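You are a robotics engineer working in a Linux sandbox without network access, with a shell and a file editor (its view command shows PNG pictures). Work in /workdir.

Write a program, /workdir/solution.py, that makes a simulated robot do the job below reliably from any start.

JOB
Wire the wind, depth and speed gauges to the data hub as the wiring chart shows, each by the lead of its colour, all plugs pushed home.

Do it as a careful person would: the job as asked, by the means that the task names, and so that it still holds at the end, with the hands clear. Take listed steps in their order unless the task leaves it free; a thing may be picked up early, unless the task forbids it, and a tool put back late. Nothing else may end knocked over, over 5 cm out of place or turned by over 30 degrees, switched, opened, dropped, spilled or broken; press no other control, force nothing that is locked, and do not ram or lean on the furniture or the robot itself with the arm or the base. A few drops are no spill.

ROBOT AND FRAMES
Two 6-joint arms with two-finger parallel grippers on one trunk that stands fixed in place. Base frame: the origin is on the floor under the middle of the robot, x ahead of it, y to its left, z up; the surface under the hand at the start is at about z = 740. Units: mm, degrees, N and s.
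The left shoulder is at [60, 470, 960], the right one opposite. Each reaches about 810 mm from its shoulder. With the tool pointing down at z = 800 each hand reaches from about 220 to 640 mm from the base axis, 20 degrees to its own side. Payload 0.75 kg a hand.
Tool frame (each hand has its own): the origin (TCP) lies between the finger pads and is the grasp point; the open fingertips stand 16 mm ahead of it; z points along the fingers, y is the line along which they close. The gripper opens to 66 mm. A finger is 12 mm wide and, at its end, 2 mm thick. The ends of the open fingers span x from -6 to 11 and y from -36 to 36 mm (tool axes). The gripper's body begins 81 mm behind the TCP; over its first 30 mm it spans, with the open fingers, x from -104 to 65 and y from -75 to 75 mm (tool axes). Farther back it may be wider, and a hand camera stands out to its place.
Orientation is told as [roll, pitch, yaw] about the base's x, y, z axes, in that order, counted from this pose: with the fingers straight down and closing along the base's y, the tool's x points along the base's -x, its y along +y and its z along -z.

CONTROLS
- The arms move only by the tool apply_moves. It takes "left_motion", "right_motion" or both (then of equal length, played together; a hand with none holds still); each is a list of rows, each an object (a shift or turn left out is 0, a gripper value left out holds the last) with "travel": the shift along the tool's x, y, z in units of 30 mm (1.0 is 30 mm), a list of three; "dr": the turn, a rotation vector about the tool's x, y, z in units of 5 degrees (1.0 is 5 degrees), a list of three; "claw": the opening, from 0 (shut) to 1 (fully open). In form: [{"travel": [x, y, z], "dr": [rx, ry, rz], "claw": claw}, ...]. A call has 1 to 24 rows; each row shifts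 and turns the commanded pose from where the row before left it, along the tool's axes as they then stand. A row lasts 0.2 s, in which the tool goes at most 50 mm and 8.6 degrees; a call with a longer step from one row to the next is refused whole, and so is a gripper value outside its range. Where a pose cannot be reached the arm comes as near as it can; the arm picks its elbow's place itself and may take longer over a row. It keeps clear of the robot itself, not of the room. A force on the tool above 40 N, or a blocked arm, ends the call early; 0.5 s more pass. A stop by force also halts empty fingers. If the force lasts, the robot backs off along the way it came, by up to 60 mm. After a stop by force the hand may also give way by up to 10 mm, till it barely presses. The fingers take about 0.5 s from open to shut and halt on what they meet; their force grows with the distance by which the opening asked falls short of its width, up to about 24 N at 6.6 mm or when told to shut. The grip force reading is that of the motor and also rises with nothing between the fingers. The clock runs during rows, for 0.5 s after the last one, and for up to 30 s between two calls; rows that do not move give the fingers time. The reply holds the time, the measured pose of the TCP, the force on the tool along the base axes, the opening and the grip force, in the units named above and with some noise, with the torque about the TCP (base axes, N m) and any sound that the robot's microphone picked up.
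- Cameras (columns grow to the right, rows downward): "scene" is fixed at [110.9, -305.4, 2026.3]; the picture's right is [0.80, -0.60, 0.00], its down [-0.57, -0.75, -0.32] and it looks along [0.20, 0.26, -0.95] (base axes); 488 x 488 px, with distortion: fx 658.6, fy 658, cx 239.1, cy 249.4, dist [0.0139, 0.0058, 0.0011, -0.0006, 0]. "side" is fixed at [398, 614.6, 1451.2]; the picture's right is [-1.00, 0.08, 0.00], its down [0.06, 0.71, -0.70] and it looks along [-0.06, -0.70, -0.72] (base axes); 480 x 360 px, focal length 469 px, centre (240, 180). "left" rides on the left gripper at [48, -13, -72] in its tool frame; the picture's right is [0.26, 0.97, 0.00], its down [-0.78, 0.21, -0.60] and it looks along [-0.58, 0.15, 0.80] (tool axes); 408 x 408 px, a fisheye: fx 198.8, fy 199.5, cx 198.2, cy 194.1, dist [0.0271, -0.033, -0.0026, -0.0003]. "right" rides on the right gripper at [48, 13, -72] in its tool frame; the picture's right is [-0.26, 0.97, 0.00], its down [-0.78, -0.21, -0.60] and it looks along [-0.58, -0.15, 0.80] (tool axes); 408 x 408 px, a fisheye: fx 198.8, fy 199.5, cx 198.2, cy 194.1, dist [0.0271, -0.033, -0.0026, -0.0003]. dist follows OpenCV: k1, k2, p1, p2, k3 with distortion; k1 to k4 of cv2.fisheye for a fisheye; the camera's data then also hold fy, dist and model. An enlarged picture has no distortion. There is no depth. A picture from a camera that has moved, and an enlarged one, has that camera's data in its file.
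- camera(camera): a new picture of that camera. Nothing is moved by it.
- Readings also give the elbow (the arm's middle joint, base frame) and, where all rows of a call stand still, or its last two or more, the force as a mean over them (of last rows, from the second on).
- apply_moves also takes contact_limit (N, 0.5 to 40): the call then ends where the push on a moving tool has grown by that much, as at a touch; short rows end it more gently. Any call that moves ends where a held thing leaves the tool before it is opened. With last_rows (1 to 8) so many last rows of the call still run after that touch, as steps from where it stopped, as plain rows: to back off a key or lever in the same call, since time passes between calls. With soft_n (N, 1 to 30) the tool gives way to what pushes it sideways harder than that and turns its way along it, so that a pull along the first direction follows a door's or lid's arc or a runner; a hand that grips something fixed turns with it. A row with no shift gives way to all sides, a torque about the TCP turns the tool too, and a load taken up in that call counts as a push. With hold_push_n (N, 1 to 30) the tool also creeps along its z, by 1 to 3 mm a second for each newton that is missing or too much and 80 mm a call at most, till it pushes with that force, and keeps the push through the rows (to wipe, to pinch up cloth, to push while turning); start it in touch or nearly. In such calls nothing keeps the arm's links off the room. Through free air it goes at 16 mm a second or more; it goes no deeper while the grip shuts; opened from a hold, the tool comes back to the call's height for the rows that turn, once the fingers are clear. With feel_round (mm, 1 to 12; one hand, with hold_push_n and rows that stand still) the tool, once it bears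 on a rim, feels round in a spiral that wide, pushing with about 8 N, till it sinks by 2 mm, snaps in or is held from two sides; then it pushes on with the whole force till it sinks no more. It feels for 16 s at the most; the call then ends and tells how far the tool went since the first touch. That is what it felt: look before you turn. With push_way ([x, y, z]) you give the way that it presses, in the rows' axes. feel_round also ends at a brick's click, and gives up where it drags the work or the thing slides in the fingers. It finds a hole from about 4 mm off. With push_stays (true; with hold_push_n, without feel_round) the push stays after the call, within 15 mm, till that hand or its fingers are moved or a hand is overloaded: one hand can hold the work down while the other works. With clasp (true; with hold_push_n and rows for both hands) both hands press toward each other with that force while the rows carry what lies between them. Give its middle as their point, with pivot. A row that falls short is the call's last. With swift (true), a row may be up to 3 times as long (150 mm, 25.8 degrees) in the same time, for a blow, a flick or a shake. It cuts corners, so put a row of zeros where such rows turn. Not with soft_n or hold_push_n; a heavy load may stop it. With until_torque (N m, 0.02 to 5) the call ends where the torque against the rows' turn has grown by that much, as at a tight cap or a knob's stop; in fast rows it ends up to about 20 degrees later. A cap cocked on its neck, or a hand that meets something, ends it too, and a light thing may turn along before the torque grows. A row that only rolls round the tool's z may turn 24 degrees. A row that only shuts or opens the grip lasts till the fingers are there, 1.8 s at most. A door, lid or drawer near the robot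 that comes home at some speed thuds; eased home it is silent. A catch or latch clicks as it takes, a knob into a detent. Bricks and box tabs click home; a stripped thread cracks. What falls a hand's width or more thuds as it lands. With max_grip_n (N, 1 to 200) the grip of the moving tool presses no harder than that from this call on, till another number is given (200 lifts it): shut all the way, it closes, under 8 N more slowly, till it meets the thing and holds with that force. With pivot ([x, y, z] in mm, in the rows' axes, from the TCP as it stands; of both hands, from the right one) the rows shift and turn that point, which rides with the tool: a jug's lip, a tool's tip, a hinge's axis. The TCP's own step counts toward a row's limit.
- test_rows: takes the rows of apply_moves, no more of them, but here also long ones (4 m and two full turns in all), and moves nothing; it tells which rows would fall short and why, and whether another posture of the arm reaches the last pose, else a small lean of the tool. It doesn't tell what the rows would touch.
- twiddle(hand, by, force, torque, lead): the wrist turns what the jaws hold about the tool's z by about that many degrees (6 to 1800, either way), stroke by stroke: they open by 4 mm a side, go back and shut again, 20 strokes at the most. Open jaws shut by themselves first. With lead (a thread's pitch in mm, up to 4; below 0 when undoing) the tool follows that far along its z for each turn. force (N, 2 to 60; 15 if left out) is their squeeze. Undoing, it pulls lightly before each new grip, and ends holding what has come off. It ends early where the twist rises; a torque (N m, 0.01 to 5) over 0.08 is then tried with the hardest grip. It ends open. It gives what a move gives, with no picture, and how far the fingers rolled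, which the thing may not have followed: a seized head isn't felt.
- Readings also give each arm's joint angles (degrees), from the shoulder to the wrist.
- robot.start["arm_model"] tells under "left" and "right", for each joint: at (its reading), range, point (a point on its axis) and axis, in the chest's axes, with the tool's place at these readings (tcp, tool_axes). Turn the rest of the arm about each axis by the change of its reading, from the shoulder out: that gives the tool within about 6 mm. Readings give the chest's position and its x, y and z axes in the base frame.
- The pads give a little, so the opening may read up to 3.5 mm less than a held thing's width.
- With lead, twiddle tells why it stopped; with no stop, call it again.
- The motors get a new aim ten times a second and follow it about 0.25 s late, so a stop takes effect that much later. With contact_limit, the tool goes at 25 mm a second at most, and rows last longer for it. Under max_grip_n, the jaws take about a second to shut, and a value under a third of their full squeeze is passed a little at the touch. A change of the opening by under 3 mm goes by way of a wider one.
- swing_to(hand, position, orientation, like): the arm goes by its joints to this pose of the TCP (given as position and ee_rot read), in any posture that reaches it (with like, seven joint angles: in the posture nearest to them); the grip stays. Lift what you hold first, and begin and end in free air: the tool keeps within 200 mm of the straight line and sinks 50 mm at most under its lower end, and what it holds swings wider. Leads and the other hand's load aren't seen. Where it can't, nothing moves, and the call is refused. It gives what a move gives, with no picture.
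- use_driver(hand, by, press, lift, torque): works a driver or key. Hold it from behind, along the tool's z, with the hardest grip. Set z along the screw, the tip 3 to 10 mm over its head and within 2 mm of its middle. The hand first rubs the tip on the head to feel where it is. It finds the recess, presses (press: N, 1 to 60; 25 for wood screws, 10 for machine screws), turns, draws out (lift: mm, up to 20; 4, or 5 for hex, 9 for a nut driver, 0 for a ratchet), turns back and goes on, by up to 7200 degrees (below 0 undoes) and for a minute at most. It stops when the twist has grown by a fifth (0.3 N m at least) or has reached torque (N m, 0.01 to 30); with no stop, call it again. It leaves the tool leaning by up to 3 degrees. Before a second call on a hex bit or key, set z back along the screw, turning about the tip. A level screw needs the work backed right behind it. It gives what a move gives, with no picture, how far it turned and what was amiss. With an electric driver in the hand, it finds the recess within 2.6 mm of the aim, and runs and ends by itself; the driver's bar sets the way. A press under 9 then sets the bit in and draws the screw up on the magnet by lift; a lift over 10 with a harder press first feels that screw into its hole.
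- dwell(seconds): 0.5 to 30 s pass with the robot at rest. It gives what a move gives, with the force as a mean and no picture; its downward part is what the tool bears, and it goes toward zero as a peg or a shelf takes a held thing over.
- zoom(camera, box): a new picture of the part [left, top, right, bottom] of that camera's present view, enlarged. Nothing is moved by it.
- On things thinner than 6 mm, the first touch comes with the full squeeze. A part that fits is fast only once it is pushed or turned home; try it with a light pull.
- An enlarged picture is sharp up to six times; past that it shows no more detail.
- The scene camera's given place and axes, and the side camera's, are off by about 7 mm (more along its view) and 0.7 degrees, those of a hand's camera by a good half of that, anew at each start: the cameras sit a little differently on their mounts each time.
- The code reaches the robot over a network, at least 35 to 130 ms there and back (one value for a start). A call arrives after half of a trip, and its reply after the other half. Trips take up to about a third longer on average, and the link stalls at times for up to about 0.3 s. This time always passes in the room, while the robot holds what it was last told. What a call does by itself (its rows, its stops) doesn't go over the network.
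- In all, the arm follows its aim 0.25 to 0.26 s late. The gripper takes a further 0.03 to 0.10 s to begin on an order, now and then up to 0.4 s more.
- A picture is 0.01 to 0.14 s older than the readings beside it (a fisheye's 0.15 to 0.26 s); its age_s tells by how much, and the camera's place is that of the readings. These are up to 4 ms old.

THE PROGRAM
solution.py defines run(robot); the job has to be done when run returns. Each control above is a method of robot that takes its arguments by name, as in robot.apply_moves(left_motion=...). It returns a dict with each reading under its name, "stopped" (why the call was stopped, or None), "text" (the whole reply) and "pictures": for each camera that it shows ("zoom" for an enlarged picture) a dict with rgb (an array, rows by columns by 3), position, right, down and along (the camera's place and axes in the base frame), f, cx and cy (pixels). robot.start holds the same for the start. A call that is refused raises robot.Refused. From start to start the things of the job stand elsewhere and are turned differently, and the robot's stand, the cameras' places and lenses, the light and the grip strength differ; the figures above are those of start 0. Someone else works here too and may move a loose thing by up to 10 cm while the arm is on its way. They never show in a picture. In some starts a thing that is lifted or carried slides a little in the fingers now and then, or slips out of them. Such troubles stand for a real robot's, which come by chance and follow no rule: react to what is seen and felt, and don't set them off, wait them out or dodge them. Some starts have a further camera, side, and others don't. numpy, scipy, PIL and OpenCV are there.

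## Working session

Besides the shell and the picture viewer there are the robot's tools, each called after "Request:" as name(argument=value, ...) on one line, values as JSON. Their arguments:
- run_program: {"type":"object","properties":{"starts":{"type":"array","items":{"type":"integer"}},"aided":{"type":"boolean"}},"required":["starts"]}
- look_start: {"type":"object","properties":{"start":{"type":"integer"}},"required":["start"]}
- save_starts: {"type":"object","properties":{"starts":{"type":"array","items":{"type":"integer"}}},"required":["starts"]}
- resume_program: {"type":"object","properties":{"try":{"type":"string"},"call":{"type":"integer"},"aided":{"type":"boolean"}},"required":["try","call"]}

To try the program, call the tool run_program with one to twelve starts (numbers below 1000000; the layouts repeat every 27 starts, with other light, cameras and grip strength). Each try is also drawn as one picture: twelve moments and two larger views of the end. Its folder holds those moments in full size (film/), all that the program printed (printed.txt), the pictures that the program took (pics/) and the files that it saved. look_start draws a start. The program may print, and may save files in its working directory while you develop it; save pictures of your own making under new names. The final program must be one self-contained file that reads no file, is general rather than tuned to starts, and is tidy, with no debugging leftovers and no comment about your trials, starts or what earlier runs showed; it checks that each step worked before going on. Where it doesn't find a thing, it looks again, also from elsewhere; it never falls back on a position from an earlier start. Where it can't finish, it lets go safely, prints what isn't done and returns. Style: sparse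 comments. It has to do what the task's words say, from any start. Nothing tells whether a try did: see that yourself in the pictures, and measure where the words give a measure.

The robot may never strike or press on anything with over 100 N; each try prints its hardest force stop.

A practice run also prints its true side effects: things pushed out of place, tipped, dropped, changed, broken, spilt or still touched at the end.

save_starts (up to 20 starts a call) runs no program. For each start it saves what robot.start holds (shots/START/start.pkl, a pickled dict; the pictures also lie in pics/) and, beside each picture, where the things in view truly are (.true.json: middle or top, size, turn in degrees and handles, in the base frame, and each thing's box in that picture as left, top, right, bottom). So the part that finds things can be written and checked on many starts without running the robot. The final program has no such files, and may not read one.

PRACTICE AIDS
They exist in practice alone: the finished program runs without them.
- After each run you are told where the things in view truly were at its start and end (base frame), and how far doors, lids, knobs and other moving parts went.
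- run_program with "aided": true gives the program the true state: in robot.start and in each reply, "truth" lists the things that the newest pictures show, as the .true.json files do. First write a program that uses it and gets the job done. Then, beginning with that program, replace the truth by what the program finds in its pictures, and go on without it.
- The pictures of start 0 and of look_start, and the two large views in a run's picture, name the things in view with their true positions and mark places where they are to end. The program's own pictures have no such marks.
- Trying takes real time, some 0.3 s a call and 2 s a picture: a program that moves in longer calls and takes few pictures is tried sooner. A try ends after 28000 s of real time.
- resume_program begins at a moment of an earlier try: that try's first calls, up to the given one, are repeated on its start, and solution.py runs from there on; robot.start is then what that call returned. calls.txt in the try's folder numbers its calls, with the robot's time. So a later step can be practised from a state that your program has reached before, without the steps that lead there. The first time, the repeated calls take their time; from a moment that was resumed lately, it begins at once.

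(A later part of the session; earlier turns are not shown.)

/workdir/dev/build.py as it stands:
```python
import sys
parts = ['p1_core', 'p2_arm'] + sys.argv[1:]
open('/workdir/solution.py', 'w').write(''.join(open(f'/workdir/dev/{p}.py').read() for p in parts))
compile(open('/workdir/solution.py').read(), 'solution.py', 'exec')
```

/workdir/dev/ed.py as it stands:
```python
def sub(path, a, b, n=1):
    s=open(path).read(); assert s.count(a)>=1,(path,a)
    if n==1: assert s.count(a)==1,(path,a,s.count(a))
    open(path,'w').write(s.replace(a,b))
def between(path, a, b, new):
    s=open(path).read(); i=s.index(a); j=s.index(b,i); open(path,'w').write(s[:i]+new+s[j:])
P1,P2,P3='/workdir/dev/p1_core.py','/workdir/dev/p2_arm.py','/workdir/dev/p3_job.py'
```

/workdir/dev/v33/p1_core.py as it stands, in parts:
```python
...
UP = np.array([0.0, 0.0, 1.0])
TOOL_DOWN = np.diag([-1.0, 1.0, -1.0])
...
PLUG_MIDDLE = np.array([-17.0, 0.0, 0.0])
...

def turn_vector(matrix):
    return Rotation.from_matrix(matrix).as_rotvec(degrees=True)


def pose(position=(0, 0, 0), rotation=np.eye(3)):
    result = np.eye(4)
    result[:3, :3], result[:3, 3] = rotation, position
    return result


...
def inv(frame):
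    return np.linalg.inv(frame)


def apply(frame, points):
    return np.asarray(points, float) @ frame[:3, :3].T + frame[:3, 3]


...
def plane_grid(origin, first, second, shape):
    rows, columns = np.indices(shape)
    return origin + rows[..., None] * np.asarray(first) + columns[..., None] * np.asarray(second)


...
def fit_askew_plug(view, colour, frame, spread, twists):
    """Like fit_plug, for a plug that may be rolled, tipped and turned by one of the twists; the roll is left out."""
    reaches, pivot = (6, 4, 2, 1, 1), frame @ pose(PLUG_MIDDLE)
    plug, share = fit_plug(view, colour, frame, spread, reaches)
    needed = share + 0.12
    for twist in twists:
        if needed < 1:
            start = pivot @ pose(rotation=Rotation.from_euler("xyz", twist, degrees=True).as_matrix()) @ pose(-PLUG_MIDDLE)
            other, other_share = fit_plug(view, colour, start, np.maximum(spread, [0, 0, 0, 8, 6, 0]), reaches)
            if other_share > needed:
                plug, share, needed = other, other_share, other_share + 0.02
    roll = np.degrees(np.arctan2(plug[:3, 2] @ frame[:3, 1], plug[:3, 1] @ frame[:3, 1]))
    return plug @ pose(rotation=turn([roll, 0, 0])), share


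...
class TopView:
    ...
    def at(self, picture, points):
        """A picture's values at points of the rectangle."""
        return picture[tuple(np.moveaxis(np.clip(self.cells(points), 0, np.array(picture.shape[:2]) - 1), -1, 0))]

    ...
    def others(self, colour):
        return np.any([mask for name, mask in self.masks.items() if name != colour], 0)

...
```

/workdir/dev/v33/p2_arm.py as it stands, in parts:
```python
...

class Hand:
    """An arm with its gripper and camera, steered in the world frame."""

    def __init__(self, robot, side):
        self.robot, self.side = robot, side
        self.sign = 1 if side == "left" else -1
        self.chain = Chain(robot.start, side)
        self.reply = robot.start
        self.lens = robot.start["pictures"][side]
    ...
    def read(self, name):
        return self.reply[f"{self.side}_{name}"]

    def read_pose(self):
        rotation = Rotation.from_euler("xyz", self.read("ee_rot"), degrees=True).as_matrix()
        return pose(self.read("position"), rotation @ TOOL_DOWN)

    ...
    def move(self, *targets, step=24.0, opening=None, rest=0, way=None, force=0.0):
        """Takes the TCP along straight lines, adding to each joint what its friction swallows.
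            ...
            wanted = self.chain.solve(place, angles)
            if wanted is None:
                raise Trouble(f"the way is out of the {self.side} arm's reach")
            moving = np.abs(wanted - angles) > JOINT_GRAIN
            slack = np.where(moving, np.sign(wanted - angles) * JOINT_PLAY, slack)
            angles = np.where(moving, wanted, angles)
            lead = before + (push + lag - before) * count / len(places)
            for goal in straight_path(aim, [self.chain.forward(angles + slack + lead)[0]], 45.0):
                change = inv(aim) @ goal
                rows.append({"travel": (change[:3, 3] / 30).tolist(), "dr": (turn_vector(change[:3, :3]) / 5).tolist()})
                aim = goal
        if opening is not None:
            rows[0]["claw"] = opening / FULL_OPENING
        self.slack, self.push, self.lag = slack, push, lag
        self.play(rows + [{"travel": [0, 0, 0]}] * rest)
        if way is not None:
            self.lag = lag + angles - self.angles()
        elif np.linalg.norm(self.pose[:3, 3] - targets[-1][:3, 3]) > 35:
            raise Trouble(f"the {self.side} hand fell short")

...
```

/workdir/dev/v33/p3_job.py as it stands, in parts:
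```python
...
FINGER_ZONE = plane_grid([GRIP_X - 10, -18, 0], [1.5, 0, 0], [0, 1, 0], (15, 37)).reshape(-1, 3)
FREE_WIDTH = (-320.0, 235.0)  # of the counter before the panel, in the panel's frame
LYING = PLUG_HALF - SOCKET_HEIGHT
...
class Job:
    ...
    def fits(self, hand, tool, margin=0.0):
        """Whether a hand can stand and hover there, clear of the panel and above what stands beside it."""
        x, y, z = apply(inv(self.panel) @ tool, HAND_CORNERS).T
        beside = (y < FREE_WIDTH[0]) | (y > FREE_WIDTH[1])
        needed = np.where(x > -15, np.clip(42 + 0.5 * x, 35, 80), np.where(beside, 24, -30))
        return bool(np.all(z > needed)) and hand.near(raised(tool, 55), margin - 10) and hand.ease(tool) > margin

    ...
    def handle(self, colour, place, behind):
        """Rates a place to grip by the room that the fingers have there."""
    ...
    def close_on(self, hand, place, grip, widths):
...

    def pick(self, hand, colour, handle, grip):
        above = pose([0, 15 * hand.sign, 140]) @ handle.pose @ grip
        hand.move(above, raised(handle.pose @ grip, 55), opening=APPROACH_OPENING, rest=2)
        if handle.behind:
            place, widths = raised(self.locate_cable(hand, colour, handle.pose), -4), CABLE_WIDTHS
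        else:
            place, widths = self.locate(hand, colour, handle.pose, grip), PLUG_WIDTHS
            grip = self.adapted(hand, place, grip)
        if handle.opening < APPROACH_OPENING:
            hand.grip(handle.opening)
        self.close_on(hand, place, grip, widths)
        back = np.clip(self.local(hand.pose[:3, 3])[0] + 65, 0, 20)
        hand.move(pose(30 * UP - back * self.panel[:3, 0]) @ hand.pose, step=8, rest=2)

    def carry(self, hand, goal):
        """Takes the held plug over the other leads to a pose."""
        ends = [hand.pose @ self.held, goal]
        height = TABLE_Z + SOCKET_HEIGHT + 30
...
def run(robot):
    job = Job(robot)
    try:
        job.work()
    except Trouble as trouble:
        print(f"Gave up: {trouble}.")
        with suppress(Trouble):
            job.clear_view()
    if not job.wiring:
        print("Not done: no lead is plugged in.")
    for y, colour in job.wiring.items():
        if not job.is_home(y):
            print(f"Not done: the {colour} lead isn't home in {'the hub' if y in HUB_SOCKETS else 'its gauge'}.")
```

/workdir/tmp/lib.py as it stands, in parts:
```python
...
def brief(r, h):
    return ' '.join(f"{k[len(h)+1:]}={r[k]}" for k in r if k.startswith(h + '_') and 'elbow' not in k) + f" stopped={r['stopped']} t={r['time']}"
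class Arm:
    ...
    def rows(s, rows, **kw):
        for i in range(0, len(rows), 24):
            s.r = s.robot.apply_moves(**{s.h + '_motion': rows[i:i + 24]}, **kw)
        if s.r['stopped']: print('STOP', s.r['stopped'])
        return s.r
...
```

View /workdir/tmp/s.png

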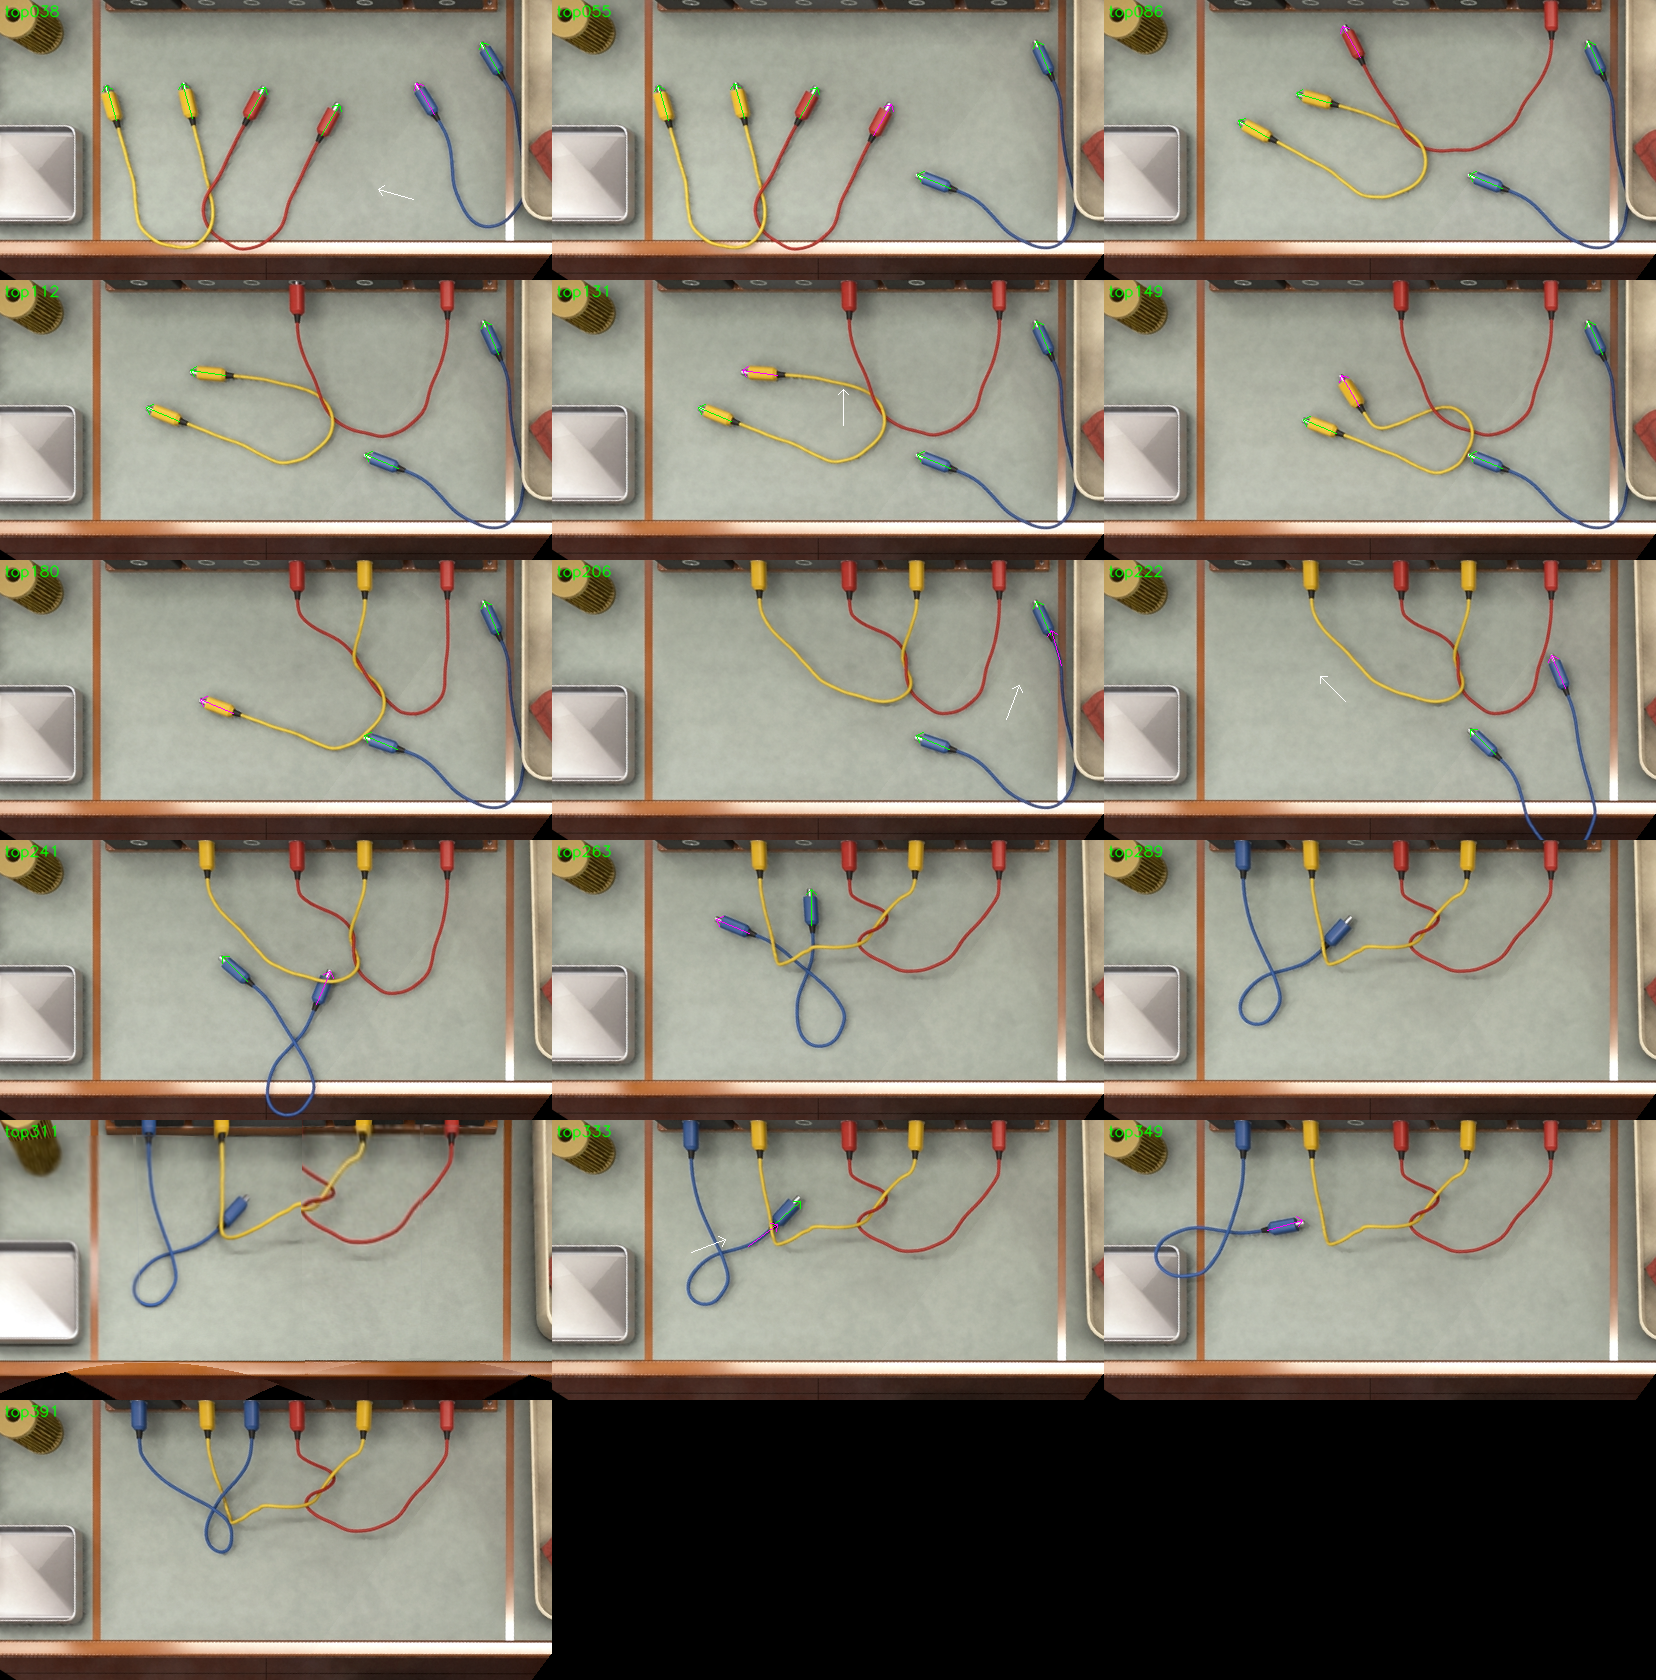

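```bash
cd /workdir && cat > tmp/e.py <<'E'
import sys; sys.path.insert(0,'dev')
from ed import *
sub(P3,'''FREE_WIDTH = (''','''PIN_ZONE = plane_grid([-8, -6, 0], [1.5, 0, 0], [0, 1.5, 0], (13, 9))
FREE_WIDTH = (''')
sub(P3,'''        self.close_on(hand, place, grip, widths)
        back = np.clip(''','''        self.close_on(hand, place, grip, widths)
        # A pin under another lead's cable would hook it, so it is drawn out backward first.
        covered = not handle.behind and self.top.at(self.top.others(colour), apply(handle.pose, PIN_ZONE)).mean() > 0.06
        drawn = pose(3 * UP - 24 * handle.pose[:3, 0]) @ hand.pose
        if covered and self.fits(hand, drawn, -4):
            hand.move(drawn, step=6)
        back = np.clip(''')
E
python3 tmp/e.py; awk 'length>120{print FILENAME": "FNR": "length}' dev/p1_core.py dev/p2_arm.py dev/p3_job.py; cat dev/wrap.py dev/wrap2.py dev/brief.sh
```

```text
dev/p1_core.py: 429: 123
dev/p3_job.py: 269: 121


# ================================================================ DEV WRAPPER
import pickle as _pk, os as _os, time as _time, traceback as _tb, functools as _ft
np.set_printoptions(suppress=True, linewidth=220, precision=1)
_N = [0]; _STATE = {'t': 0, 'calls': 0, 'truth': None}
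_os.makedirs('dbg', exist_ok=True)
def _save(tag, obj):
    _N[0] += 1
    _pk.dump(obj, open(f'dbg/{_N[0]:04d}_{tag}.pkl', 'wb'))
    return _N[0]
def say(*a):
    with open('log.txt', 'a') as f: print(f"[{_STATE['calls']:3d} {_STATE['t']:4.0f}]", *a, file=f)
def fp(T): return f"{T[:3,3]} r{turn_vector(T[:3,:3])}"
def truth_plugs():
    return [(t['name'][0], t['centre'], round(wrap(t['yaw'] + 90)), t['tilt']) for t in (_STATE['truth'] or []) if 'plug' in t['name']]
class _Rec:
    def __init__(s, robot): s._r = robot; s.start = robot.start; s.Refused = robot.Refused; s.f = open('calls.pkl', 'wb'); _pk.dump(dict(robot.start), open('start.pkl', 'wb'))
    def __getattr__(s, name):
        def call(**kw):
            r = getattr(s._r, name)(**kw)
            _STATE['calls'] += 1; _STATE['t'] = r.get('time', _STATE['t']) or _STATE['t']
            if r.get('truth'): _STATE['truth'] = r['truth']
            _pk.dump((name, kw, r), s.f); s.f.flush()
            for l in (r.get('text') or '').split('\n'):
                if 'sound' in l.lower() or 'heard' in l.lower(): say('   SOUND', l)
            if r.get('stopped'): say('   STOP', r['stopped'])
            return r
        return call
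_fit0 = fit_shape
def fit_shape(frame, pivot, spread, pictures, outline, reaches, least_step):
    out, marks = _fit0(frame, pivot, spread, pictures, outline, reaches, least_step)
    _N[0] += 1
    if _STATE.get('mute'): return out, marks
    for k, ((view, _), (pts, hits)) in enumerate(zip(pictures, marks)):
        im = np.ascontiguousarray(np.uint8(np.clip(view.rgb[..., ::-1], 0, 255)))
        im = cv2.resize(im, None, fx=1.5, fy=1.5)
        for u, h in zip(view.project(apply(out, pts)), hits):
            if np.all(np.abs(u) < 2000): cv2.circle(im, tuple(int(v) for v in ((u + .5) * 1.5 - .5).round()), 1, (0, 255, 0) if h else (255, 0, 255), -1)
        if view.eye[2] < 1300: im = im[::-1, ::-1]
        cv2.imwrite(f"dbg/{_STATE['calls']:03d}_{_N[0]:03d}_{outline.__name__[:-8]}{k}.jpg", im, [1, 88])
    return out, marks
def _trace(cls, name, show=lambda r, *a, **k: r):
    f = getattr(cls, name)
    @_ft.wraps(f)
    def g(*a, **k):
        try: r = f(*a, **k)
        except Trouble as e:
            say(name, 'TROUBLE', e); _STATE['troubles'] = _STATE.get('troubles', 0) + 1; raise
        say(name, show(r, *a, **k))
        return r
    setattr(cls, name, g)
_trace(Hand, 'find_fingertips', lambda r, h, *a: f"{h.side} {r} {h.mount_shift}")

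_rel = lambda j, T: "({:.0f},{:.0f} h{:.0f})".format(*j.local(middle_of(T))[:2], heading_of(T))
_trace(Job, 'find_panel', lambda r, j: fp(r))
def _px(j, p):
    return tuple(int(v) for v in (((p - j.top.grid[0, 0]) @ j.top.frame[:3, :2]) / j.top.CELL).round()[::-1])
def _draw(j, marks=()):
    im = np.ascontiguousarray(np.uint8(np.clip(j.top.rgb[..., ::-1] * 180, 0, 255)))
    for p, col in [(p, (0, 255, 0)) for ps in j.loose.values() for p in ps] + list(marks):
        cv2.arrowedLine(im, _px(j, apply(p, [-35, 0, 0])), _px(j, apply(p, [10, 0, 0])), col, 1, tipLength=0.2)
    cv2.imwrite(f"dbg/top{_STATE['top']:03d}.png", im[::-1, ::-1])
def _sv(r, j):
    _STATE['top'] = _STATE['calls']; _draw(j)
    return ' '.join(c[0] + ':' + ''.join(_rel(j, p) for p in ps) for c, ps in sorted(j.loose.items()) if ps) + f" gaps { {y: round(float(g), 1) for y, g in j.gaps.items()} } z{j.top.eyes[0, 2]:.0f} {r}" + (" PROUD" if not all(map(j.is_home, j.gaps)) else '')
_trace(Job, 'take_stock', lambda r, j, v: _sv(r, j))
_g0 = Job.gap
def _g(j, v, y):
    r = _g0(j, v, y); _STATE.setdefault('gaps', {})[y] = r; return r
Job.gap = _g
_trace(Job, 'read_chart', lambda r, j: f"{r} " + ('OK' if r == _W else 'WRONG CHART'))
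_W = {55.0: "yellow", -137.5: "yellow", 0.0: "blue", 137.5: "blue", -55.0: "red", -237.5: "red"}
_trace(Hand, 'look_down', lambda r, h, *a: f"{h.side} eye {r.eye} was {(h.pose @ pose(h.mount_shift) @ h.mount)[:3, 3]}")
_trace(Hand, 'find_sockets', lambda r, h, *a: f"{h.side} {r} shift {h.shift} tilt {turn_vector(h.tilt)}")
_rw0 = read_wiring
def read_wiring(view, panel):
    try: return _rw0(view, panel)
    except Trouble as e:
        say('read_wiring TROUBLE', e); raise
_fd0 = fit_displays
def fit_displays(*a):
    r = _fd0(*a); say('   displays', round(r[1], 2), fp(r[0])); return r
def _gp(g): return f"pitch {np.degrees(np.arcsin(np.hypot(g[0,2], g[1,2]))):.0f}{' flip' if g[0,0] > 0 else ''}"
def _pl(r, j, c, p, y, aside, limit):
    if r is None: return f"NONE {c} {_rel(j, p)} -> {y} {aside} {limit}"
    h = r[1]
    _draw(j, [(h.pose, (255, 0, 255))] + ([(r[3], (255, 255, 255))] if r[3] is not None else []))
    return f"{c} {_rel(j, p)} -> {y}: {r[0].side} {_gp(r[2])} " + ('ASIDE ' if aside else '') + (f'CABLE{h.behind:.0f} ' if h.behind else '') + (f'cost {h.cost:.0f} open {h.opening:.0f} ' if h.cost else '') + (f"RELAY to {_rel(j, r[3])}" if r[3] is not None else f"roll {j.roll_for(r[0], r[2], y)}")
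_trace(Job, 'plan', _pl)
_trace(Job, 'locate', lambda r, j, h, c, p, g: f"{middle_of(r) - middle_of(p)} {wrap(heading_of(r) - heading_of(p)):.0f}")
_trace(Job, 'pick', lambda r, j, h, *a: f"width {h.width}")
def _sr(h, y, share):
    j = _STATE['job']
    return f"ring {share:.2f} tip {j.pin_tip(h, j.socket(y))} apex {apply(inv(j.held), FINGERTIP)} pitch {np.degrees(np.arcsin(j.held[2,0])):.1f} shift {h.shift} tilt {turn_vector(h.tilt)}"
_si0 = Job.sight
def _si(j, h, y):
    _STATE['y'] = y
    try: return _si0(j, h, y)
    except Trouble as e: say('sight TROUBLE', e); raise
Job.sight = _si
_fq0 = Hand.fit_panel
def _fq(h, *a):
    _STATE['mute'] = bool(_STATE.get('tries'))
    r = _fq0(h, *a); _STATE['mute'] = False
    if _STATE.get('tries') is not None: _STATE['tries'].append(r[1][_STATE['y']])
    return r
Hand.fit_panel = _fq
_sg0 = Hand.sight_ring
def _sg(h, p, v, y):
    _STATE['tries'] = t = []
    r = _sg0(h, p, v, y); _STATE['tries'] = None
    say('sight', _sr(h, y, max(t)), f"MULTI first {t[0]:.2f} n {len(t)}" if len(t) > 1 else '')
    return r
Hand.sight_ring = _sg
_sp0 = Hand.sight_panel
def _sp(h, *a):
    r = _sp0(h, *a)
    if len(a[1]) == 2: say('sight', _sr(h, _STATE['y'], r[_STATE['y']]))
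    return r
Hand.sight_panel = _sp
_trace(Job, 'enter', lambda r, j, h, s, a: f"{r} {a} {j.pin_tip(h, s)}")
_trace(Job, 'push_home', lambda r, j, h, s: f"{r} {j.pin_tip(h, s)}")
_trace(Job, 'hidden_plug', lambda r, j, c: f"{c} {[_rel(j, p) for p in r]}")
_trace(Job, 'locate_cable', lambda r, j, h, c, p: f"{middle_of(r) - middle_of(p)} {wrap(heading_of(r) - heading_of(p)):.0f}")
_mv0 = Hand.move
def _mv(h, *t, **k):
    _mv0(h, *t, **k)
    j = _STATE.get('job')
    if j is not None and j.held is not None and k.get('step', 24) <= 3:
        tip = j.local(apply(h.pose @ j.held, [PIN_LENGTH, 0, 0])); y = min(SOCKETS, key=lambda y: abs(y - tip[1]))
        say('      tip', tip - [0, y, 0], 'push' if 'way' in k else '', k.get('force', ''), h.read('ft_force'))
Hand.move = _mv
_in0 = Job.__init__
def _in(j, r): _in0(j, r); _STATE['job'] = j
Job.__init__ = _in
for _n in ('seek_ring', 'put_down', 'plug_in', 'recover', 'push_again', 'prepare'): _trace(Job, _n, lambda *a: '')
_fp0 = fit_plug
def fit_plug(*a):
    _STATE['mute'] = a[0].eye[2] > 1050 or bool(_STATE.get('first'))
    r = _fp0(*a)
    if _STATE.get('first') == 0: _STATE['first'] = r
    _STATE['mute'] = False
    return r
_fa0 = fit_askew_plug
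def fit_askew_plug(view, colour, frame, spread, twists):
    _STATE['first'] = 0
    r = _fa0(view, colour, frame, spread, twists)
    f, _STATE['first'] = _STATE['first'], None
    if r[1] != f[1]: say('   ASKEW', 'held' if twists is HELD_TWISTS else 'lying', round(f[1], 2), '->', round(r[1], 2), 'moved', apply(inv(f[0]), middle_of(r[0])) - PLUG_MIDDLE, 'turned', turn_vector((inv(f[0]) @ r[0])[:3, :3]))
    if r[1] < 0.65: say('   low plug share', round(r[1], 2))
    return r
_run0 = run
def run(robot):
    robot = _Rec(robot)
    try: _run0(robot)
    finally:
        say('END'); print('calls', _STATE['calls'], 'troubles', _STATE.get('troubles', 0))
_pn0 = Hand.panorama
def _pn(h):
    v = _pn0(h); d = dict(v.__dict__); d['rgb'] = np.float16(d['rgb']); _save('pano', (d, _STATE['job'].panel)); return v
if _os.environ.get('PANO'): Hand.panorama = _pn
#!/bin/bash
# brief log of a run
grep -E "plan|TROUBLE|STOP|PROUD|pop|thud|hidden_plug|WRONG|recover|low plug|ASKEW|False|push_again|END|FAULT|seek_ring|MULTI|retreat" runs/$1/log.txt | cut -c1-170
```

```bash
cd /workdir && cat > tmp/e.py <<'E'
import sys; sys.path.insert(0,'dev')
from ed import *
sub(P1,'''            start = pivot @ pose(rotation=Rotation.from_euler("xyz", twist, degrees=True).as_matrix()) @ pose(-PLUG_MIDDLE)
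''','''            start = pivot @ pose(rotation=euler(twist)) @ pose(-PLUG_MIDDLE)
''')
sub(P1,'''def turn_vector(matrix):''','''def euler(angles):
    return Rotation.from_euler("xyz", angles, degrees=True).as_matrix()


def turn_vector(matrix):''')
sub(P2,'''        rotation = Rotation.from_euler("xyz", self.read("ee_rot"), degrees=True).as_matrix()
        return pose(self.read("position"), rotation @ TOOL_DOWN)''','''        return pose(self.read("position"), euler(self.read("ee_rot")) @ TOOL_DOWN)''')
sub(P2,'''                change = inv(aim) @ goal
                rows.append({"travel": (change[:3, 3] / 30).tolist(), "dr": (turn_vector(change[:3, :3]) / 5).tolist()})
                aim = goal
''','''                rows.append(row_for(inv(aim) @ goal))
                aim = goal
''')
sub(P2,'''class Hand:''','''def row_for(change):
    return {"travel": (change[:3, 3] / 30).tolist(), "dr": (turn_vector(change[:3, :3]) / 5).tolist()}


class Hand:''')
sub(P3,'''    except Trouble as trouble:
        print(f"Gave up''','''    except (Trouble, robot.Refused) as trouble:
        print(f"Gave up''')
E
python3 tmp/e.py; awk 'length>120{print FILENAME": "FNR": "length": "$0}' dev/p1_core.py dev/p2_arm.py dev/p3_job.py
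python3 dev/build.py p3_job && python3 - <<'E'
import ast,re,collections
src=open('/workdir/solution.py').read(); t=ast.parse(src)
words=collections.Counter(re.findall(r'[A-Za-z_]\w*',src))
for n in ast.walk(t):
    if isinstance(n,(ast.FunctionDef,ast.ClassDef)) and words[n.name]<2: print('unused def',n.name)
    if isinstance(n,ast.FunctionDef):
        names=[x for x in ast.walk(n) if isinstance(x,ast.Name)]
        loads={x.id for x in names if isinstance(x.ctx,ast.Load)}
        for x in {x.id for x in names if isinstance(x.ctx,ast.Store)}|{a.arg for a in n.args.args}:
            if x not in loads and x not in('_','self'): print('unused local',n.name,x)
for n in t.body:
    if isinstance(n,ast.Assign):
        for x in ast.walk(n):
            if isinstance(x,ast.Name) and isinstance(x.ctx,ast.Store) and words[x.id]<2: print('unused const',x.id)
    if isinstance(n,(ast.Import,ast.ImportFrom)):
        for a in n.names:
            if words[a.asname or a.name]<2: print('unused import',a.name)
attrs=collections.Counter(x.attr for x in ast.walk(t) if isinstance(x,ast.Attribute) and isinstance(x.ctx,ast.Load))
for x in ast.walk(t):
    if isinstance(x,ast.Attribute) and isinstance(x.ctx,ast.Store) and not attrs[x.attr]: print('unused attr',x.attr)
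print(len(src.splitlines()))
E
```

```text
dev/p3_job.py: 269: 121:         """The loose plugs that a lead wired before theirs would cover or push off the counter, the longest way first."""
unused def run
1585
```

```bash
cd /workdir && cat > tmp/e.py <<'E'
import sys; sys.path.insert(0,'dev')
from ed import *
sub(P3,'''"""The loose plugs that a lead wired before theirs would cover or push off the counter, the longest way first."""''','''"""The loose plugs that an earlier lead would cover or push off the counter, the longest way first."""''')
sub(P3,'''        self.close_on(hand, place, grip, widths)
        # A pin under another lead's cable would hook it, so it is drawn out backward first.
        covered = not handle.behind and self.top.at(self.top.others(colour), apply(handle.pose, PIN_ZONE)).mean() > 0.06
        drawn = pose(3 * UP - 24 * handle.pose[:3, 0]) @ hand.pose
        if covered and self.fits(hand, drawn, -4):
            hand.move(drawn, step=6)
''','''        self.close_on(hand, place, grip, widths)
        if not handle.behind:
            self.free_pin(hand, colour, handle.pose)
''')
sub(P3,'''    def pick(self, hand''','''    def free_pin(self, hand, colour, plug):
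        """Draws a gripped plug back if its pin lies under another lead, which it would hook."""
        covered = self.top.at(self.top.others(colour), apply(plug, PIN_ZONE)).mean() > 0.06
        drawn = pose(3 * UP - 24 * plug[:3, 0]) @ hand.pose
        if covered and self.fits(hand, drawn, -4):
            hand.move(drawn, step=6)

    def pick(self, hand''')
open('/workdir/dev/wrap2.py','a').write('''
_fr0 = Job.free_pin
def _fr(j, *a):
    n = _STATE['calls']; _fr0(j, *a)
    if _STATE['calls'] > n: say('   DRAWN back')
Job.free_pin = _fr
''')
sub('/workdir/dev/brief.sh','|retreat','|retreat|DRAWN')
E
python3 tmp/e.py; python3 dev/build.py p3_job wrap wrap2
```

```text
(no output)
```

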